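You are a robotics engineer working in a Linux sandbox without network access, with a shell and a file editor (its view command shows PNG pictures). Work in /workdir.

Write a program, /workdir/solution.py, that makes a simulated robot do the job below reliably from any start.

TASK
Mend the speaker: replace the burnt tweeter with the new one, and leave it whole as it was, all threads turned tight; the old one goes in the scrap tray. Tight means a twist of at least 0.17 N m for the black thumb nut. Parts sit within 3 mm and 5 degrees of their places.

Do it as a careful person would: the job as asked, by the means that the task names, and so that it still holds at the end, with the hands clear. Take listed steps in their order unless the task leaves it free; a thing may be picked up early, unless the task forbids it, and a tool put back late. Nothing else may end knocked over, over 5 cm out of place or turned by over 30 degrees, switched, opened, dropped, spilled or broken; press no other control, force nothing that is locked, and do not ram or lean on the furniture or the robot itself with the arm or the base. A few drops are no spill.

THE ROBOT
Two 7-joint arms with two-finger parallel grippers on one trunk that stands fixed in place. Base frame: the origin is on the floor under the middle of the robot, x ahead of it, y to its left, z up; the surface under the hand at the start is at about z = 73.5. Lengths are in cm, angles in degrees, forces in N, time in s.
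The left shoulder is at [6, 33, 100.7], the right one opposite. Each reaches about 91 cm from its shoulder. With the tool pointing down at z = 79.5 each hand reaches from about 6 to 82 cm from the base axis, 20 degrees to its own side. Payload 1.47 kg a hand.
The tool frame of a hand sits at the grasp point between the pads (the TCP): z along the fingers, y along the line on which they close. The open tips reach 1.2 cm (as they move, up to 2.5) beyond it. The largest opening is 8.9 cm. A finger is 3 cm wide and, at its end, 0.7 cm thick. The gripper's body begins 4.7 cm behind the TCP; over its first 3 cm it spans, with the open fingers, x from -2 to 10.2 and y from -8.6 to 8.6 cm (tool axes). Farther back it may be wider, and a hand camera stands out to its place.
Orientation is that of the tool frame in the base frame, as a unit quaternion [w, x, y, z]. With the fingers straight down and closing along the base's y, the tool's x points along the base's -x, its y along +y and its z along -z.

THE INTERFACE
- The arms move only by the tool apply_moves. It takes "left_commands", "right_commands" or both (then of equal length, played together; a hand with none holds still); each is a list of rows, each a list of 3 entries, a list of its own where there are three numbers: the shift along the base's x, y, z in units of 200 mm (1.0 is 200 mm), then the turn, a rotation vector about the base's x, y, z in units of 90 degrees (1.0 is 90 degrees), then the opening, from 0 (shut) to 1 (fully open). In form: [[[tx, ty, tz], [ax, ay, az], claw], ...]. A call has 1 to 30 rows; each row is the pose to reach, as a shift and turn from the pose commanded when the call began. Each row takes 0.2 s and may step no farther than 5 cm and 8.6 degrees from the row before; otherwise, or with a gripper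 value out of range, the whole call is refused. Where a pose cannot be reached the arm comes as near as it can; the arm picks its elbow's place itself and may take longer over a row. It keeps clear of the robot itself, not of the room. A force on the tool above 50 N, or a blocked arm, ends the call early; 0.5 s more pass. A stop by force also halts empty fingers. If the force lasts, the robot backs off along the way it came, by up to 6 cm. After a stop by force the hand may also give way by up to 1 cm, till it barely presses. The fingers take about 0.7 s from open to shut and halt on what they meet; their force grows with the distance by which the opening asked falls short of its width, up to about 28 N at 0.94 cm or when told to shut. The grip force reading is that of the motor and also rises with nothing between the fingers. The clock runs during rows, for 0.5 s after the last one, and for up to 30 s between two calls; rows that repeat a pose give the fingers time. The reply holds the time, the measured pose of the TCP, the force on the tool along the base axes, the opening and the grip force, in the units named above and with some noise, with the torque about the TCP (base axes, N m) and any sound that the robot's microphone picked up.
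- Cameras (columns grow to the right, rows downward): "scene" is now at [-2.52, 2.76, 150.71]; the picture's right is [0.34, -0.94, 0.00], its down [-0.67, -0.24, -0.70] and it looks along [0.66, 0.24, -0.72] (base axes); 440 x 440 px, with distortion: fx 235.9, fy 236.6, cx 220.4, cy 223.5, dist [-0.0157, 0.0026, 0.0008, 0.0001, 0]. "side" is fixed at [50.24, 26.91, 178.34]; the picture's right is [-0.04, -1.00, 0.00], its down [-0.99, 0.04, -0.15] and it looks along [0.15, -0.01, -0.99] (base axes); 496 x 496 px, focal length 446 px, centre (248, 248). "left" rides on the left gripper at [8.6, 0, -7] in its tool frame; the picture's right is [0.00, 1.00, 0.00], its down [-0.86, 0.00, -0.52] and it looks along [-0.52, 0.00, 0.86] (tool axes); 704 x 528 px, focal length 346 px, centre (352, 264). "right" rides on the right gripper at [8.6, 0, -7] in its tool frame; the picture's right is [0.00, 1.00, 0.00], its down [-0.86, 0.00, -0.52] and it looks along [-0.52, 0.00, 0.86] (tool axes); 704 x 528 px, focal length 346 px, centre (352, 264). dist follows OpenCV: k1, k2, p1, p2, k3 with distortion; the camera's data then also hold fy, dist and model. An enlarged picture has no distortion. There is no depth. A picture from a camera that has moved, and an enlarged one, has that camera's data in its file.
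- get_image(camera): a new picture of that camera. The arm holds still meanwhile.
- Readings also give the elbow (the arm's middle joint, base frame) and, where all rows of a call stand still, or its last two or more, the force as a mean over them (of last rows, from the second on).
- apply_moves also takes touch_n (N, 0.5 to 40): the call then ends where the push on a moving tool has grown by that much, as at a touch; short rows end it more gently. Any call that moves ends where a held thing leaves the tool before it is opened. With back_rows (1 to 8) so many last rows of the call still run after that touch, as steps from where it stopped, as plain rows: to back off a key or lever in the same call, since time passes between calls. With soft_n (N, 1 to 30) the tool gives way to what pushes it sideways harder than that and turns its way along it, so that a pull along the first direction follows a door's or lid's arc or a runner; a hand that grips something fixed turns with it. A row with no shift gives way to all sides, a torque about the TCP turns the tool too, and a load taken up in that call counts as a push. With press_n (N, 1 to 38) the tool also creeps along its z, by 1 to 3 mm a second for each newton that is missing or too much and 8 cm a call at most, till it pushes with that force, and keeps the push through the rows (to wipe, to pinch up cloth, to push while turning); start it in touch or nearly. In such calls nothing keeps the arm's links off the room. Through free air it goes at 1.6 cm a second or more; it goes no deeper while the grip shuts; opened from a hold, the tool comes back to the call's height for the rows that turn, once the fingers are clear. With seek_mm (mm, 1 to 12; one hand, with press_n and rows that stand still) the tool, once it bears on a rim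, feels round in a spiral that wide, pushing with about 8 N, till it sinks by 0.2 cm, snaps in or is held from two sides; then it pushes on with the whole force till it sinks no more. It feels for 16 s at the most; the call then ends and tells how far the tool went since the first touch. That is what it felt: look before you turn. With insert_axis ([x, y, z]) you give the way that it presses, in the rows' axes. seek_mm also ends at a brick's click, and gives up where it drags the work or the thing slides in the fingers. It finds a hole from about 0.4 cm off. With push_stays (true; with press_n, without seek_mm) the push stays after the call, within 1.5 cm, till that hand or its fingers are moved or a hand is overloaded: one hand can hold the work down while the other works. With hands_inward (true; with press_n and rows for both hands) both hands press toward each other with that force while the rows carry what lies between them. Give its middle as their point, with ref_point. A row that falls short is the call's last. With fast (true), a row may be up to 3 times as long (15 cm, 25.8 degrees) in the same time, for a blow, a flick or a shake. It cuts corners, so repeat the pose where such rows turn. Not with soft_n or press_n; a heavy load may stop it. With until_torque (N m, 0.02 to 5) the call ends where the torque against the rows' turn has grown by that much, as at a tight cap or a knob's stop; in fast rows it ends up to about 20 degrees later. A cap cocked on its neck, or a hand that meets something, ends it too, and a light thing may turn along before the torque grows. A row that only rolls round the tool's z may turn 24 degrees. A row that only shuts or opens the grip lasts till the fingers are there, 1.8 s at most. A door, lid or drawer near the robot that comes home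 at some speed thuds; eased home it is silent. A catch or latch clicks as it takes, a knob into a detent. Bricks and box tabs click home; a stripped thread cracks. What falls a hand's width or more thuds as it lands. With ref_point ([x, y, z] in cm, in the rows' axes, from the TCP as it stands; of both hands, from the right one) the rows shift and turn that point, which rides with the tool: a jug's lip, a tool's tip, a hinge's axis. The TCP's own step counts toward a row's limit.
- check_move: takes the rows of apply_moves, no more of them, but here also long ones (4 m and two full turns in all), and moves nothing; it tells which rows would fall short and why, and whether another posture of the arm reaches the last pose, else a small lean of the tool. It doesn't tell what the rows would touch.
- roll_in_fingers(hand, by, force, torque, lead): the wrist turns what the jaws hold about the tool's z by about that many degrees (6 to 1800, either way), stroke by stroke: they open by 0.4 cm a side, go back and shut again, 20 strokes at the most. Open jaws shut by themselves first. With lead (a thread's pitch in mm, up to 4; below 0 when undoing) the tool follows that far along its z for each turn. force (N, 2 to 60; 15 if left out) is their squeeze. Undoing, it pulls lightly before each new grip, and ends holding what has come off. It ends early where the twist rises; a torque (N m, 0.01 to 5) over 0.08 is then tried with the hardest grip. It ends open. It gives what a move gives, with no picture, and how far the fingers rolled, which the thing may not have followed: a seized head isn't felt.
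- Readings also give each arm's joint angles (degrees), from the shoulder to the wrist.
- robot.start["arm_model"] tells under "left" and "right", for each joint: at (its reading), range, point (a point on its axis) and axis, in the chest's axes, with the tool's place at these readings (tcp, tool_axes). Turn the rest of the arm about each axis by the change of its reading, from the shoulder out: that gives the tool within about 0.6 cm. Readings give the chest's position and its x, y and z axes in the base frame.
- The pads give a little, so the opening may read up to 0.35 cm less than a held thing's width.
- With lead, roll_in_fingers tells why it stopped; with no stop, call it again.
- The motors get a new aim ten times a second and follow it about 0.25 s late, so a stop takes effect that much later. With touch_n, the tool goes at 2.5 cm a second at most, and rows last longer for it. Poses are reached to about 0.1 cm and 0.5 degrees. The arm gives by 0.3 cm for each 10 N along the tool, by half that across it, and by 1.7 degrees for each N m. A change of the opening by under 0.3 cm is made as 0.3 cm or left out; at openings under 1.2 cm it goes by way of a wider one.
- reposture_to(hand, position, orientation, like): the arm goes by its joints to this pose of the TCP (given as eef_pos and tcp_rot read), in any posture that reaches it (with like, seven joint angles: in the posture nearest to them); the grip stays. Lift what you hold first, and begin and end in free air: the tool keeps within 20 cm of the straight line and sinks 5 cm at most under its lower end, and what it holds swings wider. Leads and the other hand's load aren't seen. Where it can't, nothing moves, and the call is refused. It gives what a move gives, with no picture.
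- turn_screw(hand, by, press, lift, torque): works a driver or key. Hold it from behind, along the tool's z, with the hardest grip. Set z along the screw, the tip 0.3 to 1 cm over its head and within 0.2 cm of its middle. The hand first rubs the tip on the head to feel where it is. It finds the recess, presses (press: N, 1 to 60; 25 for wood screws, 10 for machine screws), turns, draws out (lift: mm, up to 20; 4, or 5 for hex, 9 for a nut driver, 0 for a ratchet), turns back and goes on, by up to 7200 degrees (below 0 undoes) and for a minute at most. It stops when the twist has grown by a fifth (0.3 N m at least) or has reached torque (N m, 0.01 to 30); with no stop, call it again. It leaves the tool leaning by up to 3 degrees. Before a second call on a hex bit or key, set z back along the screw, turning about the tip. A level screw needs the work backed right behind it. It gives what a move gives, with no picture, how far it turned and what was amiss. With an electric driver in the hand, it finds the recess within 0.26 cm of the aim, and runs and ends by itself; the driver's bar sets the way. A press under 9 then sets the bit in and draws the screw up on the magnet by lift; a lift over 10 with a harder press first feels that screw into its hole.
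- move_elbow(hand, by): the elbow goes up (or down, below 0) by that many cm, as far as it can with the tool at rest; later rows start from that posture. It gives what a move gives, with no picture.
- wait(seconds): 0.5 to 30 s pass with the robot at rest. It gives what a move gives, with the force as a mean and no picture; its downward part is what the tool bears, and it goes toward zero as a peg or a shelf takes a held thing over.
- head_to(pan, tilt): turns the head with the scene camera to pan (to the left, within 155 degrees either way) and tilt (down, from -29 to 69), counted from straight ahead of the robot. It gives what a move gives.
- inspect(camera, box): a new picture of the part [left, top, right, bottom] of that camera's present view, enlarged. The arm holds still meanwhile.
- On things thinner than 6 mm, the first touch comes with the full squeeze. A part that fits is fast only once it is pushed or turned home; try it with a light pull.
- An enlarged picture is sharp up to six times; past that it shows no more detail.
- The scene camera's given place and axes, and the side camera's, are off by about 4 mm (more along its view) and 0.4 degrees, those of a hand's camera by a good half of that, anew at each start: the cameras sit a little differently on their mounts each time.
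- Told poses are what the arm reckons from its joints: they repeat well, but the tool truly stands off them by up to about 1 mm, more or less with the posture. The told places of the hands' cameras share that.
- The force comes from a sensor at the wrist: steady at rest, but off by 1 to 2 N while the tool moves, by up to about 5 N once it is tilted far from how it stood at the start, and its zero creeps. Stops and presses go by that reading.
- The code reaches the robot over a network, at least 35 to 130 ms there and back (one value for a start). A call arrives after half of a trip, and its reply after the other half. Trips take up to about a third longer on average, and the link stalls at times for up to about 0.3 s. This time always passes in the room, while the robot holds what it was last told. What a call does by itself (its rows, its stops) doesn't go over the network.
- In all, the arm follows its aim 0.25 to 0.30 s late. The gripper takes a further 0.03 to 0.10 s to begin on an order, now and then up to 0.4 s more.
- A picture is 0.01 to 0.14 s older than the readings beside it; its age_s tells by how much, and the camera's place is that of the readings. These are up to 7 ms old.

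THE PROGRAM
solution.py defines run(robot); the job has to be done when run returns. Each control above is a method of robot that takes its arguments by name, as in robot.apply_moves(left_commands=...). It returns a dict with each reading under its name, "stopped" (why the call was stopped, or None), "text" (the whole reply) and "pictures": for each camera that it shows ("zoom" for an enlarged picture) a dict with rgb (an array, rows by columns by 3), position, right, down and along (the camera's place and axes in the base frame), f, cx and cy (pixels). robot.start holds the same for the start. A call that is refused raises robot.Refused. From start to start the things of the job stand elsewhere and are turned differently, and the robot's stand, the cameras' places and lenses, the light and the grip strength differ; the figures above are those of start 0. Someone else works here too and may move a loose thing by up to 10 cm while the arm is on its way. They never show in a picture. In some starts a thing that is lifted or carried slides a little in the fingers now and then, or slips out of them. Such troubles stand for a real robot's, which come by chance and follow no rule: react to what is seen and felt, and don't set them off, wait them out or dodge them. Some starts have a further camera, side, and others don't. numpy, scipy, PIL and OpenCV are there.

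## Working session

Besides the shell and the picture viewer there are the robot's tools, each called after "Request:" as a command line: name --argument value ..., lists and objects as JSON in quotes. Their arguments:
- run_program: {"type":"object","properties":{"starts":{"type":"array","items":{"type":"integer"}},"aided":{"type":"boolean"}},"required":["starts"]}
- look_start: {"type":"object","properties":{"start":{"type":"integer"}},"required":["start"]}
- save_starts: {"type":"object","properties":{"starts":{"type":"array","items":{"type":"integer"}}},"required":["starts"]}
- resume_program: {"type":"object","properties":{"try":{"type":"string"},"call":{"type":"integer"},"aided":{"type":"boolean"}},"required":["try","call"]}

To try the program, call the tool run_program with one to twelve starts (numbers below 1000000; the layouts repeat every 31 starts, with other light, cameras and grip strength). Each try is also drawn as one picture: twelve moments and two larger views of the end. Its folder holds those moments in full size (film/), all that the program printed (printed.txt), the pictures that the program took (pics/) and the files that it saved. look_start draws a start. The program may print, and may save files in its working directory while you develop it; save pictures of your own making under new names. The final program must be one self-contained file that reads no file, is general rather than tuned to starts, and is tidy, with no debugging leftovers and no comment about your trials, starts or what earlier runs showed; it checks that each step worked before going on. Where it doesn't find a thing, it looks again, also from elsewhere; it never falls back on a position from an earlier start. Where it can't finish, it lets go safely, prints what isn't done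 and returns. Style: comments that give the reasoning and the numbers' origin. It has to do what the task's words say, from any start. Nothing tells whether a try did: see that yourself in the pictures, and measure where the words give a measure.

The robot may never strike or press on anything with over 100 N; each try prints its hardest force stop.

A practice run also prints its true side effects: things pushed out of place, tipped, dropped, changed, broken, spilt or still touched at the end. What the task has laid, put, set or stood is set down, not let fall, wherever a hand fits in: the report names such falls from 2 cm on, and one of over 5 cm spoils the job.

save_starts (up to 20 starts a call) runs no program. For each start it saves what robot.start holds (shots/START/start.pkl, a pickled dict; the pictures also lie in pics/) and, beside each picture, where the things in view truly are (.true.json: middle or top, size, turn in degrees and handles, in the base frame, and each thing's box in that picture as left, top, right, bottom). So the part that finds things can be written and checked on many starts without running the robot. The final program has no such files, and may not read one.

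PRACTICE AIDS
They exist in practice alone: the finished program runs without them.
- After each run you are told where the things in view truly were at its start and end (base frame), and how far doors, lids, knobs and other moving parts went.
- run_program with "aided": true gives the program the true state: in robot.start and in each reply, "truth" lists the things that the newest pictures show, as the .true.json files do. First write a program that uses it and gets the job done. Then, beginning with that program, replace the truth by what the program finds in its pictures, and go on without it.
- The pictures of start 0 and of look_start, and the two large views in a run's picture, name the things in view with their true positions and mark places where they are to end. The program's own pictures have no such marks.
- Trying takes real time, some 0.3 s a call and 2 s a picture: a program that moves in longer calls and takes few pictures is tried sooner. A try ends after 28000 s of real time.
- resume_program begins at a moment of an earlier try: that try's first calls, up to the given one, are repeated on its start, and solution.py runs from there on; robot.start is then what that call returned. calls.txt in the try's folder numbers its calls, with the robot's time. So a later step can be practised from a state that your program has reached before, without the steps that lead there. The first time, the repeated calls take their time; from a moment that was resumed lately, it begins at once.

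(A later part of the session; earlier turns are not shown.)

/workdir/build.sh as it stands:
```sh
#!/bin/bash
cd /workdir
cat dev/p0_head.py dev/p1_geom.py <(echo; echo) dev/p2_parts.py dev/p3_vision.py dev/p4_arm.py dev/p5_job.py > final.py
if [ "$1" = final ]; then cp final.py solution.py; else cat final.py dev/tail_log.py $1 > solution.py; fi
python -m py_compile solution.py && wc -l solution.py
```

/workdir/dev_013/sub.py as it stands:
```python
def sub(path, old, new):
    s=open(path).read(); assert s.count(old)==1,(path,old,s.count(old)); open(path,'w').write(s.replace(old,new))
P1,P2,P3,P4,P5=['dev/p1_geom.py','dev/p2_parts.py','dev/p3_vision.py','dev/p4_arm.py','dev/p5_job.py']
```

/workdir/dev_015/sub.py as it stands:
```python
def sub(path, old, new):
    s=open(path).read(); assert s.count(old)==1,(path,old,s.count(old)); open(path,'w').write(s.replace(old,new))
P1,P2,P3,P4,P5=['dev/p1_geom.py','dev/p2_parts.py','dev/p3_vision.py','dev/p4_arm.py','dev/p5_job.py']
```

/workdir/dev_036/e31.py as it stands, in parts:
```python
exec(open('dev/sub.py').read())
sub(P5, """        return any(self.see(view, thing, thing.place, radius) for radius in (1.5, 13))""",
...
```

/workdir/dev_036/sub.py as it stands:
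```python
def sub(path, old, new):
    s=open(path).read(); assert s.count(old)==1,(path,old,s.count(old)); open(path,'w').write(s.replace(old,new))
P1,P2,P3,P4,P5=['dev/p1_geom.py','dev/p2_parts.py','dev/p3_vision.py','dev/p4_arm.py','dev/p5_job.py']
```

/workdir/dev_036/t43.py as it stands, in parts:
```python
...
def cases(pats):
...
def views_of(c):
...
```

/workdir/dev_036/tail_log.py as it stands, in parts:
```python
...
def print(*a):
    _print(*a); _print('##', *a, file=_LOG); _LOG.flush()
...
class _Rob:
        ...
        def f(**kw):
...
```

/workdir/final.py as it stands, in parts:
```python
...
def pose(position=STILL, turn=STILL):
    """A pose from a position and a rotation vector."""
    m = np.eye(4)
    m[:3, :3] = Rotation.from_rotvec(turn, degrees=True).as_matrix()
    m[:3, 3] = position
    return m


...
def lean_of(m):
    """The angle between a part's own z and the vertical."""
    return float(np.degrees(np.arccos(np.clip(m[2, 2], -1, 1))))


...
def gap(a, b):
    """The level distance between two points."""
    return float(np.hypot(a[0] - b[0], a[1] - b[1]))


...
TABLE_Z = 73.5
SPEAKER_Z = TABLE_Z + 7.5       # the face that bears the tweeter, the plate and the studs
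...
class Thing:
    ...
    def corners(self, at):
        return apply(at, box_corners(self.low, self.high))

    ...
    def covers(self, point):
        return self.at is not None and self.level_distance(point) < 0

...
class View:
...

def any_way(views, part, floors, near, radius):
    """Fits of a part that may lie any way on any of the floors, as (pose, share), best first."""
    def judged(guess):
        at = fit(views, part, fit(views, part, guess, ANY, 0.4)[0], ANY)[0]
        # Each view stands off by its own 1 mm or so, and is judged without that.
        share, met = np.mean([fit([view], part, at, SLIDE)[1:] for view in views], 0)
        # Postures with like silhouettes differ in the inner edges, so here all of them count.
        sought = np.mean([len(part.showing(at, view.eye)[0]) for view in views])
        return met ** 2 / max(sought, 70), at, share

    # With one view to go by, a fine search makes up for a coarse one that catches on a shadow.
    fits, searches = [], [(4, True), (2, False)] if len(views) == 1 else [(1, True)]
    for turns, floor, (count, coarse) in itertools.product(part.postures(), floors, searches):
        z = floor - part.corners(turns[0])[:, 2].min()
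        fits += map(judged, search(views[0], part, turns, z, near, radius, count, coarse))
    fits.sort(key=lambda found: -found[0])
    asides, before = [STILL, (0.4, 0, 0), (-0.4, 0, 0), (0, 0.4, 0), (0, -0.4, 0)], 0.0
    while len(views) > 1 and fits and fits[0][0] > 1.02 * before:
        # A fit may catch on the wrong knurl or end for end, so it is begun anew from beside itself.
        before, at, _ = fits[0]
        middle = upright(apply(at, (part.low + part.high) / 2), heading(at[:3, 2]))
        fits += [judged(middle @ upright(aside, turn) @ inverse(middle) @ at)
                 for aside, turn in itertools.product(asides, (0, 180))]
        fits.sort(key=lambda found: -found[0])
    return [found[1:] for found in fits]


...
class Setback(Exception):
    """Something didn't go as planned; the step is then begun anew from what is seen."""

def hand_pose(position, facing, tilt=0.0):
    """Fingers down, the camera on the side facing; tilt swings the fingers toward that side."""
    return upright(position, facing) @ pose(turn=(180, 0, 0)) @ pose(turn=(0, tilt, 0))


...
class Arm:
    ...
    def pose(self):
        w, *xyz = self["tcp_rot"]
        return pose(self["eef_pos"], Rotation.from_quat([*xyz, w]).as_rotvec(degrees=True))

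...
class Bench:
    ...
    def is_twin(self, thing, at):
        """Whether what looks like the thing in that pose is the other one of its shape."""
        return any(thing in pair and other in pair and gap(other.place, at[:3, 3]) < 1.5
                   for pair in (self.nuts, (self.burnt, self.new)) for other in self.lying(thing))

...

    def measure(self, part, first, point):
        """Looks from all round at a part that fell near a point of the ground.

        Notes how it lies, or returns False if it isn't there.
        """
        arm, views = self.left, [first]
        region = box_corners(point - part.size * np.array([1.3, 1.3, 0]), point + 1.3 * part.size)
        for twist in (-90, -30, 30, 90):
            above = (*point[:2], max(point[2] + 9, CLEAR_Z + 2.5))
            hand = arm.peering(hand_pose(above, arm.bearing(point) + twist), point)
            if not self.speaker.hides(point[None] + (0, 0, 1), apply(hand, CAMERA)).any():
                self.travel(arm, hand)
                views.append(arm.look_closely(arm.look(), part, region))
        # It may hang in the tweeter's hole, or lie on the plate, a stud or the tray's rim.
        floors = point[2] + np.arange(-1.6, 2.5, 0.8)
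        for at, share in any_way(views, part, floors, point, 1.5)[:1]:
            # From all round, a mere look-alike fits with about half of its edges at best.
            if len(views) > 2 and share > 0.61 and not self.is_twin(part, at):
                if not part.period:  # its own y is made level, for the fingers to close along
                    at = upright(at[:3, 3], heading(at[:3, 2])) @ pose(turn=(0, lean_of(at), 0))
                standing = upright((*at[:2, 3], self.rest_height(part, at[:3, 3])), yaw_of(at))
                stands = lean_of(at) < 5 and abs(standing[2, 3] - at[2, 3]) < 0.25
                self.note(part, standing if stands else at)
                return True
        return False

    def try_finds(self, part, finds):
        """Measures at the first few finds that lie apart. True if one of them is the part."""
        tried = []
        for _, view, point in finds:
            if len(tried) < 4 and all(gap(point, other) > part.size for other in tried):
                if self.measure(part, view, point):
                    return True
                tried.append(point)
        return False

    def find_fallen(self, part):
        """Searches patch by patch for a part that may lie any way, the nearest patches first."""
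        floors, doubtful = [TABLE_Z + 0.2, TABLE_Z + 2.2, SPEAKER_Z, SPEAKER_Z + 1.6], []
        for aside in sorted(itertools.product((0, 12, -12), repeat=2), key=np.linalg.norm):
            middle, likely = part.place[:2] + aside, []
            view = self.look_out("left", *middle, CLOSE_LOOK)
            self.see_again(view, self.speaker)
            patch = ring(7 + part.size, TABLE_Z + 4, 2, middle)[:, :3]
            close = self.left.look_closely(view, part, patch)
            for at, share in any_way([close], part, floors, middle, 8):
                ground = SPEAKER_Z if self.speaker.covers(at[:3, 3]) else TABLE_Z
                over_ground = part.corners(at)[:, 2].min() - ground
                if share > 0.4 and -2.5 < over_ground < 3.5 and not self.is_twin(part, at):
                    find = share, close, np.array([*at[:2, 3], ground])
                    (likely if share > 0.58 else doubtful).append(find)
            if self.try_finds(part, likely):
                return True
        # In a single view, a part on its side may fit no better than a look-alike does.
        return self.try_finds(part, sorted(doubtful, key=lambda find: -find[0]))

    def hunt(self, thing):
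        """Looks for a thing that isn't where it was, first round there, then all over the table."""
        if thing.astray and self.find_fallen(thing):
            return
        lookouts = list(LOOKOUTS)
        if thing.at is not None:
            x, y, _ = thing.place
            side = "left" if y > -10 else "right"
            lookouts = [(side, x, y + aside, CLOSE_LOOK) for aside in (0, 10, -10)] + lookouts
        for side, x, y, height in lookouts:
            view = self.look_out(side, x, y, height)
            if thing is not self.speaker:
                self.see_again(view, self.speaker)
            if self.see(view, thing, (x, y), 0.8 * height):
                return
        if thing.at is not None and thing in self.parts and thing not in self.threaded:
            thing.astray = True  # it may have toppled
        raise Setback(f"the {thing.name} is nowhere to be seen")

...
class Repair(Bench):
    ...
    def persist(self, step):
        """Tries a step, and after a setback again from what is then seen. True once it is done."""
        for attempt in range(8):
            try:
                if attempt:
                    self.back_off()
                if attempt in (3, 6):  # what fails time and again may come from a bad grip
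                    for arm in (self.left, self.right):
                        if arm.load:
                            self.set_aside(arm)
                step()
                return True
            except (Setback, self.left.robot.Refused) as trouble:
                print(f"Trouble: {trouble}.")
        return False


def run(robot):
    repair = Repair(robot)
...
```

Request:
run_program --starts '[324,325,326,327,328,329]' --aided true

```text
start 324: the program ran to its end; ended at 4575 s after 1433 calls; force stops 0; side effects: none; picture: runs/043_start324/film.png
truly, at the start (base frame, cm): cherry wall speaker middle [69.0, 14.0, 78.3], turned -99.0 degrees; new tweeter middle [65.3, -11.5, 75.1], turned -88.0 degrees; aluminium face plate middle [70.0, 20.7, 81.7], turned -99.0 degrees; black thumb nut middle [65.6, 21.4, 83.1], turned -99.0 degrees; black thumb nut middle [74.5, 20.0, 83.1], turned -99.0 degrees; burnt tweeter middle [70.0, 20.7, 80.8], turned -99.0 degrees; scrap top [66.0, 39.5, 73.9], turned -90.0 degrees
truly, at the end (base frame, cm): cherry wall speaker middle [69.0, 14.0, 78.3], turned -99.0 degrees; new tweeter middle [65.3, -11.5, 75.1], turned -88.0 degrees; aluminium face plate middle [70.0, 20.7, 81.7], turned -99.0 degrees; black thumb nut middle [56.6, -6.4, 74.2], turned -4.0 degrees; black thumb nut middle [73.7, 20.4, 83.5], turned 136.0 degrees; burnt tweeter middle [70.0, 20.8, 80.8], turned -99.0 degrees; scrap top [66.0, 39.5, 73.9], turned -90.0 degrees
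Done: find the speaker, the tray and the new tweeter.
Done: measure the speaker.
Done: take off the near nut.
SLIP far nut lift 0
Trouble: the far nut slipped out of the fingers.
Trouble: the far nut is nowhere to be seen.
Trouble: no hand gets at the far nut.
Trouble: the far nut is nowhere to be seen.
Trouble: the left arm doesn't get to where it should.
Trouble: the left arm doesn't get to where it should.
Trouble: the left arm doesn't get to where it should.
Trouble: the left arm doesn't get to where it should.
Not done: take off the far nut; take off the face plate; put the burnt tweeter in the scrap tray; put the new tweeter in; put the face plate back; screw the far nut tight; screw the near nut tight; slide the speaker back

start 325: the program ran to its end; ended at 1294 s after 620 calls; force stops 0; side effects: none; picture: runs/043_start325/film.png
truly, at the start (base frame, cm): cherry wall speaker middle [73.6, 16.2, 78.3], turned -58.0 degrees; new tweeter middle [62.8, -14.3, 75.1], turned 89.0 degrees; aluminium face plate middle [70.0, 22.0, 81.7], turned -58.0 degrees; black thumb nut middle [66.2, 19.6, 83.1], turned -58.0 degrees; black thumb nut middle [73.8, 24.4, 83.1], turned -58.0 degrees; burnt tweeter middle [70.0, 22.0, 80.8], turned -58.0 degrees; scrap top [66.0, 39.5, 73.9], turned -90.0 degrees; scrap tray middle [66.0, 39.5, 74.7], turned -90.0 degrees
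truly, at the end (base frame, cm): cherry wall speaker middle [73.5, 16.3, 78.3], turned -58.0 degrees; new tweeter middle [69.9, 22.1, 80.8], turned 159.0 degrees; aluminium face plate middle [69.9, 22.2, 81.7], turned -58.0 degrees; black thumb nut middle [66.1, 19.8, 83.1], turned 88.0 degrees; black thumb nut middle [73.8, 24.5, 83.1], turned -26.0 degrees; burnt tweeter middle [66.1, 39.4, 75.5], turned -37.0 degrees; scrap top [66.0, 39.5, 73.9], turned -90.0 degrees; scrap tray middle [66.0, 39.5, 74.7], turned -90.0 degrees
Done: find the speaker, the tray and the new tweeter.
Done: measure the speaker.
Done: take off the near nut.
Done: take off the far nut.
SLIP face plate lift 0
Trouble: the face plate slipped out of the fingers.
Done: take off the face plate.
Done: put the burnt tweeter in the scrap tray.
Done: put the new tweeter in.
Done: put the face plate back.
SLIP far nut lift 0
Trouble: the far nut slipped out of the fingers.
Done: screw the far nut tight.
SLIP near nut hover 0
Trouble: the near nut slipped out of the fingers.
Done: screw the near nut tight.
Done: slide the speaker back.

start 326: the program ran to its end; ended at 849 s after 442 calls; force stops 0; side effects: none; picture: runs/043_start326/film.png
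truly, at the start (base frame, cm): cherry wall speaker middle [66.2, 15.9, 78.3], turned -128.0 degrees; new tweeter middle [67.4, -4.3, 75.1], turned 169.0 degrees; aluminium face plate middle [70.4, 21.3, 81.7], turned -128.0 degrees; black thumb nut middle [66.8, 24.0, 83.1], turned -128.0 degrees; black thumb nut middle [73.9, 18.5, 83.1], turned -128.0 degrees; burnt tweeter middle [70.4, 21.3, 80.8], turned -128.0 degrees; scrap top [66.0, 39.5, 73.9], turned -90.0 degrees; scrap tray middle [66.0, 39.5, 74.7], turned -90.0 degrees
truly, at the end (base frame, cm): cherry wall speaker middle [66.1, 15.9, 78.3], turned -128.0 degrees; new tweeter middle [70.3, 21.3, 80.8], turned -178.0 degrees; aluminium face plate middle [70.3, 21.4, 81.7], turned -128.0 degrees; black thumb nut middle [66.7, 24.1, 83.1], turned -143.0 degrees; black thumb nut middle [73.9, 18.6, 83.1], turned -1.0 degrees; burnt tweeter middle [65.9, 39.4, 75.5], turned -109.0 degrees; scrap top [66.0, 39.5, 73.9], turned -90.0 degrees; scrap tray middle [66.0, 39.5, 74.7], turned -90.0 degrees; leaflet middle [95.1, 50.3, 86.8], turned -100.0 degrees
Done: find the speaker, the tray and the new tweeter.
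Done: measure the speaker.
SLIP near nut lift 0
Trouble: the near nut slipped out of the fingers.
Done: take off the near nut.
Done: take off the far nut.
Trouble: the face plate slipped out of the fingers.
Done: take off the face plate.
Done: put the burnt tweeter in the scrap tray.
Done: put the new tweeter in.
Done: put the face plate back.
Done: screw the far nut tight.
Done: screw the near nut tight.
Done: slide the speaker back.

start 327: the program ran to its end; ended at 971 s after 485 calls; force stops 0; side effects: none; picture: runs/043_start327/film.png
truly, at the start (base frame, cm): cherry wall speaker middle [72.9, 13.7, 78.3], turned -78.0 degrees; new tweeter middle [56.7, 2.9, 75.1], turned -71.0 degrees; aluminium face plate middle [71.5, 20.3, 81.7], turned -78.0 degrees; black thumb nut middle [67.1, 19.4, 83.1], turned -78.0 degrees; black thumb nut middle [75.9, 21.3, 83.1], turned -78.0 degrees; burnt tweeter middle [71.5, 20.3, 80.8], turned -78.0 degrees; scrap top [66.0, 39.5, 73.9], turned -90.0 degrees; scrap tray middle [66.0, 39.5, 74.7], turned -90.0 degrees
truly, at the end (base frame, cm): cherry wall speaker middle [72.2, 13.9, 78.3], turned -77.0 degrees; new tweeter middle [70.6, 20.5, 80.8], turned -28.0 degrees; aluminium face plate middle [70.6, 20.6, 81.7], turned -77.0 degrees; black thumb nut middle [66.3, 19.5, 83.1], turned 36.0 degrees; black thumb nut middle [75.0, 21.6, 83.1], turned 124.0 degrees; burnt tweeter middle [65.9, 39.4, 75.5], turned -55.0 degrees; scrap top [66.0, 39.5, 73.9], turned -90.0 degrees; scrap tray middle [66.0, 39.5, 74.7], turned -90.0 degrees; leaflet middle [99.0, 38.7, 86.8], turned -95.0 degrees
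Done: find the speaker, the tray and the new tweeter.
Done: measure the speaker.
SLIP near nut hover 0
Trouble: the near nut slipped out of the fingers.
Done: take off the near nut.
Done: take off the far nut.
Done: take off the face plate.
Done: put the burnt tweeter in the scrap tray.
Done: put the new tweeter in.
Done: put the face plate back.
SLIP far nut lift 0
Trouble: the far nut slipped out of the fingers.
Done: screw the far nut tight.
Done: screw the near nut tight.
Done: slide the speaker back.

start 328: the program ran to its end; ended at 1141 s after 557 calls; force stops 0; side effects: none; picture: runs/043_start328/film.png
truly, at the start (base frame, cm): cherry wall speaker middle [67.8, 11.9, 78.3], turned -97.0 degrees; new tweeter middle [51.2, 11.5, 75.1], turned 124.0 degrees; aluminium face plate middle [68.7, 18.6, 81.7], turned -97.0 degrees; black thumb nut middle [64.2, 19.2, 83.1], turned -97.0 degrees; black thumb nut middle [73.1, 18.0, 83.1], turned -97.0 degrees; burnt tweeter middle [68.7, 18.6, 80.8], turned -97.0 degrees; scrap top [66.0, 44.5, 73.9], turned -90.0 degrees
truly, at the end (base frame, cm): cherry wall speaker middle [67.7, 12.0, 78.3], turned -98.0 degrees; new tweeter middle [68.6, 18.7, 80.8], turned 128.0 degrees; aluminium face plate middle [68.7, 18.7, 81.7], turned -97.0 degrees; black thumb nut middle [64.2, 19.3, 83.1], turned -123.0 degrees; black thumb nut middle [73.1, 18.1, 83.1], turned -21.0 degrees; burnt tweeter middle [66.2, 44.6, 75.5], turned -57.0 degrees; scrap top [66.2, 44.5, 73.9], turned -90.0 degrees; scrap tray middle [66.2, 44.5, 74.7], turned -90.0 degrees; leaflet middle [95.7, 46.0, 86.8], turned -97.0 degrees
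Done: find the speaker, the tray and the new tweeter.
Done: measure the speaker.
SLIP near nut hover 0
Trouble: the near nut slipped out of the fingers.
Done: take off the near nut.
Done: take off the far nut.
Done: take off the face plate.
SLIP burnt tweeter hover 45
Trouble: the burnt tweeter slipped out of the fingers.
Done: put the burnt tweeter in the scrap tray.
SLIP new tweeter hover 0
Trouble: the new tweeter slipped out of the fingers.
Done: put the new tweeter in.
Done: put the face plate back.
Done: screw the far nut tight.
Done: screw the near nut tight.
Done: slide the speaker back.

start 329: the program ran to its end; ended at 8853 s after 2836 calls; force stops 0; side effects: tr nut0 on the floor; picture: runs/043_start329/film.png
truly, at the start (base frame, cm): cherry wall speaker middle [65.6, 8.4, 78.3], turned -85.0 degrees; new tweeter middle [77.9, -19.2, 75.1], turned -107.0 degrees; aluminium face plate middle [64.9, 15.2, 81.7], turned -85.0 degrees; black thumb nut middle [60.5, 14.8, 83.1], turned -85.0 degrees; black thumb nut middle [69.4, 15.6, 83.1], turned -85.0 degrees; burnt tweeter middle [64.9, 15.2, 80.8], turned -85.0 degrees; scrap top [66.0, 39.5, 73.9], turned -90.0 degrees
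truly, at the end (base frame, cm): cherry wall speaker middle [65.6, 8.4, 78.3], turned -85.0 degrees; new tweeter middle [77.9, -19.2, 75.1], turned -107.0 degrees; aluminium face plate middle [64.9, 15.2, 81.7], turned -85.0 degrees; black thumb nut middle [61.8, 19.9, 0.7], turned 23.0 degrees; black thumb nut middle [69.4, 15.6, 83.1], turned -85.0 degrees; burnt tweeter middle [64.9, 15.2, 80.8], turned -85.0 degrees; scrap top [66.0, 39.5, 73.9], turned -90.0 degrees
Done: find the speaker, the tray and the new tweeter.
Done: measure the speaker.
Trouble: the near nut slipped out of the fingers.
Trouble: the near nut is nowhere to be seen.
Trouble: the near nut is nowhere to be seen.
Trouble: the near nut is nowhere to be seen.
Trouble: the near nut is nowhere to be seen.
Trouble: the near nut is nowhere to be seen.
Trouble: the near nut is nowhere to be seen.
Trouble: the near nut is nowhere to be seen.
Not done: take off the near nut; take off the far nut; take off the face plate; put the burnt tweeter in the scrap tray; put the new tweeter in; put the face plate back; screw the far nut tight; screw the near nut tight; slide the speaker back
```

```bash
cd /workdir && ./build.sh final && cp final.py dev/final_043.py; echo == 329; grep -n -B5 -m1 "slipped out" runs/043_start329/log.txt | cut -c1-200; echo; awk '/nowhere to be seen/{exit} /^    measure|any_way 1/{print substr($0,1,135)}' runs/043_start329/log.txt | head -32; echo == 324; grep "^    measure.* True \|Trouble\|SLIP" runs/043_start324/log.txt | cut -c1-170; grep -B4 -m2 "doesn't get to" runs/043_start324/log.txt | cut -c1-330; awk '/nowhere to be seen/{exit} /^    measure|any_way/{print substr($0,1,150)}' runs/043_start324/log.txt | head -8
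```

```text
1664 solution.py
== 329
80-64 t131.6 roll<unscrew<take_off_nut l [60.45, 14.8, 85.86] f101.4 l0.1 F [0.1, 0.1, 0.0] T 0.0 w 2.35 g 27.3
81-65 t132.8 lifts_off<unscrew<take_off_nut l [60.45, 14.78, 86.16] f101.3 l0.1 F [-0.2, 0.1, 0.1] T 0.0 w 2.35 g 27.4
82-66 t134.7 lifts_off<unscrew<take_off_nut l [60.47, 14.82, 87.38] f101.3 l0.1 F [0.1, 0.0, 0.1] T 0.0 w 2.35 g 27.5
83-67 t136.7 move<travel<set_aside<take_off_nut l [60.42, 14.79, 88.1] f101.3 l0.1 F [0.0, 0.3, 0.1] T 0.0 w 2.35 g 27.5
84-68 t139.5 move<travel<set_aside<take_off_nut l [55.42, 28.56, 88.13] f13.1 l0.0 F [-0.1, 0.0, 0.2] T 0.0 w 0.0 g 22.9 heard: thud stopped in row 12 (left hand): the held thing left the tool; the co
85:## Trouble: the near nut slipped out of the fingers.

    any_way 1 [([58.6, 36.4, 74.3], 82, 0.75), ([58.6, 36.1, 74.8], 82, 0.73), ([58.6, 36.3, 74.5], 82, 0.71), ([58.6, 36.0, 74.6], 84,
    measure near nut False [55.42 28.56 85.38] 0.1 TRUE [([61.8, 19.9, 0.7], 23.0, 0), ([69.4, 15.6, 83.1], -85.0, 0)]
    measure near nut False [55.42 28.56 85.38] 0.1 TRUE [([61.8, 19.9, 0.7], 23.0, 0), ([69.4, 15.6, 83.1], -85.0, 0)]
    measure near nut False [55.42 28.56 85.38] 0.1 TRUE [([61.8, 19.9, 0.7], 23.0, 0), ([69.4, 15.6, 83.1], -85.0, 0)]
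    measure near nut False [55.42 28.56 85.38] 0.1 TRUE [([61.8, 19.9, 0.7], 23.0, 0), ([69.4, 15.6, 83.1], -85.0, 0)]
    any_way 1 [([58.5, 41.3, 75.4], 82, 0.71), ([57.6, 42.5, 80.7], 82, 0.63), ([57.6, 42.7, 80.4], 82, 0.63), ([60.7, 44.9, 85.8], 96,
    measure near nut False [55.42 28.56 85.38] 0.1 TRUE [([61.8, 19.9, 0.7], 23.0, 0), ([69.4, 15.6, 83.1], -85.0, 0)]
    measure near nut False [55.42 28.56 85.38] 0.1 TRUE [([61.8, 19.9, 0.7], 23.0, 0), ([69.4, 15.6, 83.1], -85.0, 0)]
    any_way 1 [([55.8, 13.6, 84.5], 86, 0.67), ([55.9, 13.4, 77.8], 87, 0.69), ([56.2, 11.8, 74.6], 87, 0.67), ([55.8, 13.1, 79.8], 87,
    measure near nut False [55.42 28.56 85.38] 0.1 TRUE [([61.8, 19.9, 0.7], 23.0, 0), ([69.4, 15.6, 83.1], -85.0, 0)]
    measure near nut False [55.42 28.56 85.38] 0.1 TRUE [([61.8, 19.9, 0.7], 23.0, 0), ([69.4, 15.6, 83.1], -85.0, 0)]
    measure near nut False [55.42 28.56 85.38] 0.1 TRUE [([61.8, 19.9, 0.7], 23.0, 0), ([69.4, 15.6, 83.1], -85.0, 0)]
    measure near nut False [55.42 28.56 85.38] 0.1 TRUE [([61.8, 19.9, 0.7], 23.0, 0), ([69.4, 15.6, 83.1], -85.0, 0)]
    any_way 1 [([63.8, 33.2, 74.7], 79, 0.75), ([63.4, 33.3, 74.1], 81, 0.71), ([64.7, 35.7, 68.9], 98, 0.74), ([61.9, 33.5, 73.4], 79,
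    measure near nut False [55.42 28.56 85.38] 0.1 TRUE [([61.8, 19.9, 0.7], 23.0, 0), ([69.4, 15.6, 83.1], -85.0, 0)]
    measure near nut False [55.42 28.56 85.38] 0.1 TRUE [([61.8, 19.9, 0.7], 23.0, 0), ([69.4, 15.6, 83.1], -85.0, 0)]
    measure near nut False [55.42 28.56 85.38] 0.1 TRUE [([61.8, 19.9, 0.7], 23.0, 0), ([69.4, 15.6, 83.1], -85.0, 0)]
    measure near nut False [55.42 28.56 85.38] 0.1 TRUE [([61.8, 19.9, 0.7], 23.0, 0), ([69.4, 15.6, 83.1], -85.0, 0)]
    any_way 1 [([48.3, 25.3, 72.1], 80, 0.64), ([47.6, 35.6, 85.5], 101, 0.63), ([34.8, 23.6, 69.9], 74, 0.61), ([38.0, 23.3, 86.6], 10
    measure near nut False [55.42 28.56 85.38] 0.1 TRUE [([61.8, 19.9, 0.7], 23.0, 0), ([69.4, 15.6, 83.1], -85.0, 0)]
    measure near nut False [55.42 28.56 85.38] 0.1 TRUE [([61.8, 19.9, 0.7], 23.0, 0), ([69.4, 15.6, 83.1], -85.0, 0)]
    any_way 1 [([65.9, 34.3, 82.8], 98, 0.54), ([68.8, 45.1, 84.4], 94, 0.5), ([67.1, 45.6, 81.9], 98, 0.56), ([72.1, 39.7, 85.9], 95, 
    any_way 1 [([69.4, 15.7, 82.3], 2, 0.89), ([69.4, 15.7, 82.3], 2, 0.88), ([69.4, 15.7, 83.7], 172, 0.93), ([69.4, 15.7, 83.7], 172,
    any_way 1 [([48.0, 33.5, 73.6], 80, 0.62), ([48.0, 33.7, 73.5], 80, 0.62), ([47.3, 48.3, 77.0], 80, 0.61), ([47.5, 36.5, 76.0], 80,
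    measure near nut False [55.42 28.56 85.38] 0.1 TRUE [([61.8, 19.9, 0.7], 23.0, 0), ([69.4, 15.6, 83.1], -85.0, 0)]
    measure near nut False [55.42 28.56 85.38] 0.1 TRUE [([61.8, 19.9, 0.7], 23.0, 0), ([69.4, 15.6, 83.1], -85.0, 0)]
    measure near nut False [55.42 28.56 85.38] 0.1 TRUE [([61.8, 19.9, 0.7], 23.0, 0), ([69.4, 15.6, 83.1], -85.0, 0)]
    measure near nut False [55.42 28.56 85.38] 0.1 TRUE [([61.8, 19.9, 0.7], 23.0, 0), ([69.4, 15.6, 83.1], -85.0, 0)]
    any_way 1 [([47.6, 16.8, 75.4], 80, 0.66), ([33.9, 10.0, 71.3], 71, 0.54), ([48.6, 18.5, 70.2], 80, 0.63), ([47.2, 19.0, 77.6], 80,
    measure near nut False [55.42 28.56 85.38] 0.1 TRUE [([61.8, 19.9, 0.7], 23.0, 0), ([69.4, 15.6, 83.1], -85.0, 0)]
    measure near nut False [55.42 28.56 85.38] 0.1 TRUE [([61.8, 19.9, 0.7], 23.0, 0), ([69.4, 15.6, 83.1], -85.0, 0)]
    measure near nut False [55.42 28.56 85.38] 0.1 TRUE [([61.8, 19.9, 0.7], 23.0, 0), ([69.4, 15.6, 83.1], -85.0, 0)]
== 324
SLIP 134 far nut lift 0
## Trouble: the far nut slipped out of the fingers.
## Trouble: the far nut is nowhere to be seen.
## Trouble: no hand gets at the far nut.
## Trouble: the far nut is nowhere to be seen.
## Trouble: the left arm doesn't get to where it should.
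## Trouble: the left arm doesn't get to where it should.
## Trouble: the left arm doesn't get to where it should.
## Trouble: the left arm doesn't get to where it should.
1413 inspect look_closely<measure<measure<try_finds<find_fallen<hunt
1414 t4560.1 move<travel<measure<measure l [47.76, -28.95, 88.18] f-78.2 l9.7 F [1.4, -0.6, -0.8] T 0.0 w 1.47 g 0.1 left hand out of reach, approached as far as the arm can: row 2 (row 2: the arm would meet the other arm; short by 0.0 cm and 5.0 degrees)
1415 t4560.9 move<travel<measure<measure l [47.75, -28.95, 88.18] f-78.3 l9.7 F [1.3, -0.6, -0.7] T 0.01 w 1.47 g 0.1 left hand out of reach, approached as far as the arm can: row 1 (row 1: the arm would meet the other arm; short by 0.0 cm and 6.0 degrees)
1416 t4561.7 move<travel<measure<measure l [47.75, -28.95, 88.18] f-78.3 l9.7 F [1.4, -0.6, -0.8] T 0.0 w 1.47 g 0.0 left hand out of reach, approached as far as the arm can: row 1 (row 1: the arm would meet the other arm; short by 0.0 cm and 7.0 degrees)
## Trouble: the left arm doesn't get to where it should.
1417 t4562.5 back_off l [47.75, -28.95, 88.18] f-78.3 l9.7 F [1.4, -0.6, -0.7] T 0.0 w 1.47 g 0.2 left hand out of reach, approached as far as the arm can: row 1 (row 1: the arm would meet the other arm; short by 0.4 cm and 0.0 degrees)
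1418 t4563.2 move<rise<unfold<look_out l [47.75, -28.95, 88.18] f-78.3 l9.7 F [1.4, -0.7, -0.7] T 0.0 w 1.47 g 0.1 left hand out of reach, approached as far as the arm can: row 1 (row 1: the arm would meet the other arm; short by 1.9 cm and 0.0 degrees)
1419 t4564.1 move<rise<unfold<look_out l [47.75, -28.95, 88.18] f-78.3 l9.7 F [1.5, -0.6, -0.8] T 0.0 w 1.47 g 0.0 left hand out of reach, approached as far as the arm can: row 1 (row 1: the arm would meet the other arm; short by 3.0 cm and 0.0 degrees)
1420 t4564.8 move<rise<unfold<look_out l [47.75, -28.95, 88.18] f-78.3 l9.7 F [1.4, -0.6, -0.7] T 0.01 w 1.47 g 0.1 left hand out of reach, approached as far as the arm can: row 1 (row 1: the arm would meet the other arm; short by 3.0 cm and 0.0 degrees)
## Trouble: the left arm doesn't get to where it should.
    any_way 1 [([74.1, 20.1, 83.0], 44, 0.84), ([74.1, 20.1, 83.0], 44, 0.85), ([80.5, 23.3, 83.7], 101, 0.66), ([78.9, 21.5, 82.7], 77, 0.69)]
    any_way 5 [([73.5, 20.4, 82.8], 8, 0.48), ([73.5, 20.4, 82.8], 10, 0.46), ([73.5, 20.3, 81.9], 3, 0.41), ([73.6, 20.7, 82.9], 24, 0.45)]
    measure far nut False [74.14 20.13 85.25] 0.1 TRUE [([56.6, -6.4, 74.2], -4.0, 0), ([73.7, 20.4, 83.5], 136.0, 43)]
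    any_way 1 [([69.8, 34.9, 69.0], 93, 0.86), ([69.8, 34.9, 68.9], 93, 0.86), ([69.8, 34.9, 69.0], 93, 0.85), ([68.4, 35.0, 68.6], 92, 0.82)]
    any_way 5 [([81.9, 27.0, 77.4], 96, 0.41), ([81.9, 27.1, 77.4], 96, 0.4), ([81.9, 26.7, 77.4], 96, 0.38), ([80.4, 27.5, 77.3], 101, 0.37)]
    measure far nut False [74.14 20.13 85.25] 0.1 TRUE [([56.6, -6.4, 74.2], -4.0, 0), ([73.7, 20.4, 83.5], 136.0, 43)]
    any_way 5 [([82.0, 24.3, 76.2], 93, 0.34), ([82.0, 24.3, 76.2], 93, 0.34), ([80.1, 24.4, 76.4], 100, 0.35), ([82.3, 24.2, 76.3], 95, 0.35)]
    measure far nut False [74.14 20.13 85.25] 0.1 TRUE [([56.6, -6.4, 74.2], -4.0, 0), ([73.7, 20.4, 83.5], 136.0, 43)]
```

```bash
cd /workdir && python - <<'EOF'
exec(open('dev/sub.py').read())
sub(P3,'''def any_way(views, part, floors, near, radius):''','''def any_way(views, part, floors, near, radius, guesses=()):''')
sub(P3,'''    # With one view to go by, a fine search makes up for a coarse one that catches on a shadow.
    fits, searches = [], [(4, True), (2, False)] if len(views) == 1 else [(1, True)]
''','''    fits = [judged(guess) for guess in guesses]
    # With one view to go by, a fine search makes up for a coarse one that catches on a shadow.
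    searches = [(4, True), (2, False)] if len(views) == 1 else [(1, True)]
''')
sub(P4,'''def hand_pose(position''','''class Lost(Setback):
    """A search of the whole table didn't find a thing."""


def hand_pose(position''')
sub(P5,'''    def measure(self, part, first, point):
        """Looks from all round at a part that fell near a point of the ground.

        Notes how it lies, or returns False if it isn't there.
        """
        arm, views = self.left, [first]
''','''    def ground_under(self, at):
        return np.array([*at[:2, 3], SPEAKER_Z if self.speaker.covers(at[:3, 3]) else TABLE_Z])

    def measure(self, part, first, guess):
        """Looks from all round at a fallen part, which a first view seems to show in a pose.

        Notes how it lies, or returns False if it isn't there.
        """
        arm, views, point = self.left, [first], self.ground_under(guess)
''')
sub(P5,"any_way(views, part, floors, point, 1.5)[:1]","any_way(views, part, floors, point, 1.5, [guess])[:1]")
sub(P5,'''        for _, view, point in finds:
            if len(tried) < 4 and all(gap(point, other) > part.size for other in tried):
                if self.measure(part, view, point):
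                    return True
                tried.append(point)
''','''        for _, view, at in finds:
            if len(tried) < 5 and all(gap(at[:3, 3], other) > part.size for other in tried):
                if self.measure(part, view, at):
                    return True
                tried.append(at[:3, 3])
''')
sub(P5,'''                ground = SPEAKER_Z if self.speaker.covers(at[:3, 3]) else TABLE_Z
                over_ground = part.corners(at)[:, 2].min() - ground
                if share > 0.4 and -2.5 < over_ground < 3.5 and not self.is_twin(part, at):
                    find = share, close, np.array([*at[:2, 3], ground])
                    (likely if share > 0.58 else doubtful).append(find)
''','''                over_ground = part.corners(at)[:, 2].min() - self.ground_under(at)[2]
                if share > 0.4 and -2.5 < over_ground < 3.5 and not self.is_twin(part, at):
                    # A dark straight edge gets up to about 0.7 as a nut on its side.
                    (likely if share > 0.72 else doubtful).append((share, close, at))
''')
sub(P5,'''raise Setback(f"the {thing.name} is nowhere to be seen")''','''raise Lost(f"the {thing.name} is nowhere to be seen")''')
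sub(P5,'''        for attempt in range(8):
            try:
                if attempt:
''','''        searches = 0
        for attempt in range(8):
            try:
                if attempt:
''')
sub(P5,'''                print(f"Trouble: {trouble}.")
''','''                print(f"Trouble: {trouble}.")
                searches += isinstance(trouble, Lost)
                if searches == 3:  # then it has left the table, and no arm reaches the floor
                    break
''')
EOF
./build.sh final; awk 'length>100 {print FILENAME": "FNR": "length}' final.py; python -m pyflakes final.py 2>&1 | head
cat > dev/t47.py <<'EOF'
exec(open('dev/t43.py').read().split("def judge")[0])
def one(c):
    views,part,point=views_of(c); t0=time.time()
    FL=[TABLE_Z + 0.2, TABLE_Z + 2.2, SPEAKER_Z, SPEAKER_Z + 1.6]
    g=[f for f in any_way(views[:1],part,FL,point,2) if gap(f[0][:3,3],point)<2][0]
    r=any_way(views,part,point[2]+np.arange(-1.6,2.5,0.8),point,1.5,[g[0]])[:1]
    return c[0][4:],c[2][0],c[4],c[7],c[6][0][2] if c[6] else '-',round(g[1],2),[(round(float(s),2), round(lean_of(at))) for at,s in r],round(time.time()-t0)
if __name__=='__main__':
    C=cases(['043_start324']); pos=[c for c in C if c[6]]; neg=[c for c in C if not c[6]]
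    with Pool(2) as P:
        for r in P.imap(one,pos[:2]+neg[:2]): print(*r,flush=True)
EOF
timeout 110 python dev/t47.py; grep -h "any_way 1" runs/043_start32[5-8]/log.txt runs/040_*/log.txt | sed 's/.*any_way 1 //' | cut -c1-75 | head -24
```

```text
1675 solution.py
python3.13: No module named pyflakes
start324 147 far nut False 43 0.84 [(0.81, 43)] 29
start324 535 far nut False 43 0.85 [(0.81, 43)] 28
start324 163 far nut False - 0.67 [(0.42, 95)] 43
start324 176 far nut False - 0.64 [(0.46, 84)] 44
[([71.4, 19.3, 81.7], 15, 0.99), ([71.4, 19.3, 81.7], 15, 0.99), ([71.4, 19
[([68.8, 47.9, 73.6], 2, 0.92), ([68.8, 47.9, 73.6], 2, 0.92), ([68.8, 48.0
[([67.3, 55.9, 74.7], 92, 0.93), ([67.3, 55.9, 74.7], 92, 0.93), ([67.3, 55
[([67.7, 56.0, 73.2], 6, 0.97), ([67.6, 56.1, 73.2], 6, 0.98), ([67.6, 56.1
[([73.8, 24.5, 82.4], 0, 0.86), ([73.8, 24.5, 82.3], 1, 0.86), ([73.8, 24.5
[([60.5, -3.1, 75.4], 177, 0.96), ([60.5, -3.1, 75.4], 176, 0.96), ([60.5, 
[([66.8, 23.1, 82.5], 20, 0.87), ([66.8, 23.1, 82.5], 20, 0.87), ([66.8, 23
[([70.3, 21.3, 80.9], 0, 0.94), ([70.2, 21.3, 80.9], 1, 0.93), ([70.2, 21.3
[([58.0, -6.7, 75.3], 176, 0.97), ([58.0, -6.7, 75.3], 176, 0.97), ([58.0, 
[([69.1, 51.1, 74.7], 90, 0.88), ([70.2, 49.6, 74.5], 89, 0.73), ([70.2, 49
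[([67.5, 56.0, 73.2], 6, 0.97), ([67.5, 56.0, 73.2], 6, 0.97), ([67.5, 56.0
[([57.6, 31.9, 73.5], 2, 0.91), ([57.6, 31.9, 75.7], 177, 0.96), ([57.6, 31
[([60.6, 60.7, 74.9], 91, 0.92), ([60.6, 60.7, 74.9], 91, 0.92), ([60.6, 60
[([60.8, 61.0, 73.3], 7, 0.98), ([60.8, 61.1, 73.2], 7, 0.98), ([60.8, 60.9
[([70.1, 45.1, 75.2], 7, 1.0), ([70.0, 45.2, 75.1], 5, 1.0), ([70.1, 45.1, 
[([69.1, 18.7, 82.0], 26, 0.98), ([69.3, 18.6, 82.0], 4, 0.62), ([68.8, 18.
[([68.9, 14.8, 82.9], 2, 0.95), ([68.9, 14.8, 82.9], 1, 0.94), ([68.9, 14.8
[([66.0, 62.4, 73.5], 1, 1.0), ([66.0, 62.4, 73.5], 1, 1.0), ([66.0, 62.4, 
[([69.6, 23.8, 73.2], 7, 0.96), ([69.7, 23.7, 73.2], 7, 0.97), ([69.6, 23.8
[([66.0, 26.6, 73.4], 5, 0.95), ([72.2, 21.9, 73.1], 6, 0.96), ([66.0, 26.6
[([56.4, -11.1, 75.1], 1, 0.93), ([56.4, -11.1, 75.0], 2, 0.94), ([56.4, -1
[([71.7, 25.7, 81.0], 1, 0.96), ([71.7, 25.7, 81.0], 1, 0.96), ([71.7, 25.7
[([75.5, -2.2, 75.3], 5, 0.93), ([75.5, -2.2, 75.3], 5, 0.9), ([75.5, -2.2,
[([59.0, -5.0, 74.2], 2, 0.95), ([59.0, -5.0, 75.4], 177, 0.96), ([58.4, -5
```

```bash
cd /workdir; ls; cmp solution.py final.py && echo same; wc -l solution.py; python3 -c "import ast;ast.parse(open('solution.py').read());print('ok')"
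```

```text
__pycache__
build.sh
dev
dev_013
dev_015
dev_036
final.py
la.sh
lg.sh
mont.py
pics
reach.py
runs
shots
solution.py
start0
summ.py
same
1675 solution.py
ok
```

Request:
run_program --starts '[400,401]'

```text
start 400: the program ran to its end; ended at 714 s after 403 calls; force stops 0; side effects: none; picture: runs/044_start400/film.png
truly, at the start (base frame, cm): cherry wall speaker middle [71.9, 23.8, 78.3], turned -73.0 degrees; new tweeter middle [76.5, -1.1, 75.1], turned 18.0 degrees; aluminium face plate middle [69.8, 30.3, 81.7], turned -73.0 degrees; black thumb nut middle [65.5, 29.0, 83.1], turned -73.0 degrees; black thumb nut middle [74.1, 31.7, 83.1], turned -73.0 degrees; burnt tweeter middle [69.8, 30.3, 80.8], turned -73.0 degrees; scrap top [66.0, 49.5, 73.9], turned -90.0 degrees
truly, at the end (base frame, cm): cherry wall speaker middle [71.9, 24.0, 78.3], turned -73.0 degrees; new tweeter middle [70.0, 30.5, 80.8], turned 67.0 degrees; aluminium face plate middle [70.0, 30.5, 81.7], turned -73.0 degrees; black thumb nut middle [65.6, 29.2, 83.1], turned 57.0 degrees; black thumb nut middle [74.3, 31.8, 83.1], turned 38.0 degrees; burnt tweeter middle [66.4, 49.6, 75.5], turned -57.0 degrees; scrap top [66.0, 49.5, 73.9], turned -90.0 degrees; scrap tray middle [66.0, 49.5, 74.7], turned -90.0 degrees
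Done: find the speaker, the tray and the new tweeter.
Done: measure the speaker.
Done: take off the near nut.
Done: take off the far nut.
Done: take off the face plate.
Done: put the burnt tweeter in the scrap tray.
Done: put the new tweeter in.
Done: put the face plate back.
Done: screw the far nut tight.
Done: screw the near nut tight.
Done: slide the speaker back.

start 401: the program ran to its end; ended at 733 s after 411 calls; force stops 0; side effects: none; picture: runs/044_start401/film.png
truly, at the start (base frame, cm): cherry wall speaker middle [70.3, 16.8, 78.3], turned -107.0 degrees; new tweeter middle [67.1, -9.2, 75.1], turned 84.0 degrees; aluminium face plate middle [72.3, 23.3, 81.7], turned -107.0 degrees; black thumb nut middle [67.9, 24.6, 83.1], turned -107.0 degrees; black thumb nut middle [76.6, 22.0, 83.1], turned -107.0 degrees; burnt tweeter middle [72.3, 23.3, 80.8], turned -107.0 degrees; scrap top [66.0, 39.5, 73.9], turned -90.0 degrees
truly, at the end (base frame, cm): cherry wall speaker middle [69.3, 17.3, 78.3], turned -104.0 degrees; new tweeter middle [71.0, 23.9, 80.8], turned 105.0 degrees; aluminium face plate middle [71.0, 24.0, 81.7], turned -104.0 degrees; black thumb nut middle [66.7, 25.0, 83.1], turned 11.0 degrees; black thumb nut middle [75.4, 22.8, 83.1], turned 36.0 degrees; burnt tweeter middle [66.1, 39.4, 75.5], turned -83.0 degrees; scrap top [66.0, 39.5, 73.9], turned -90.0 degrees; scrap tray middle [66.0, 39.5, 74.7], turned -90.0 degrees; leaflet middle [97.2, 51.0, 86.8], turned -79.0 degrees
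Done: find the speaker, the tray and the new tweeter.
Done: measure the speaker.
Done: take off the near nut.
Done: take off the far nut.
Done: take off the face plate.
Done: put the burnt tweeter in the scrap tray.
Done: put the new tweeter in.
Done: put the face plate back.
Done: screw the far nut tight.
Done: screw the near nut tight.
Done: slide the speaker back.
```

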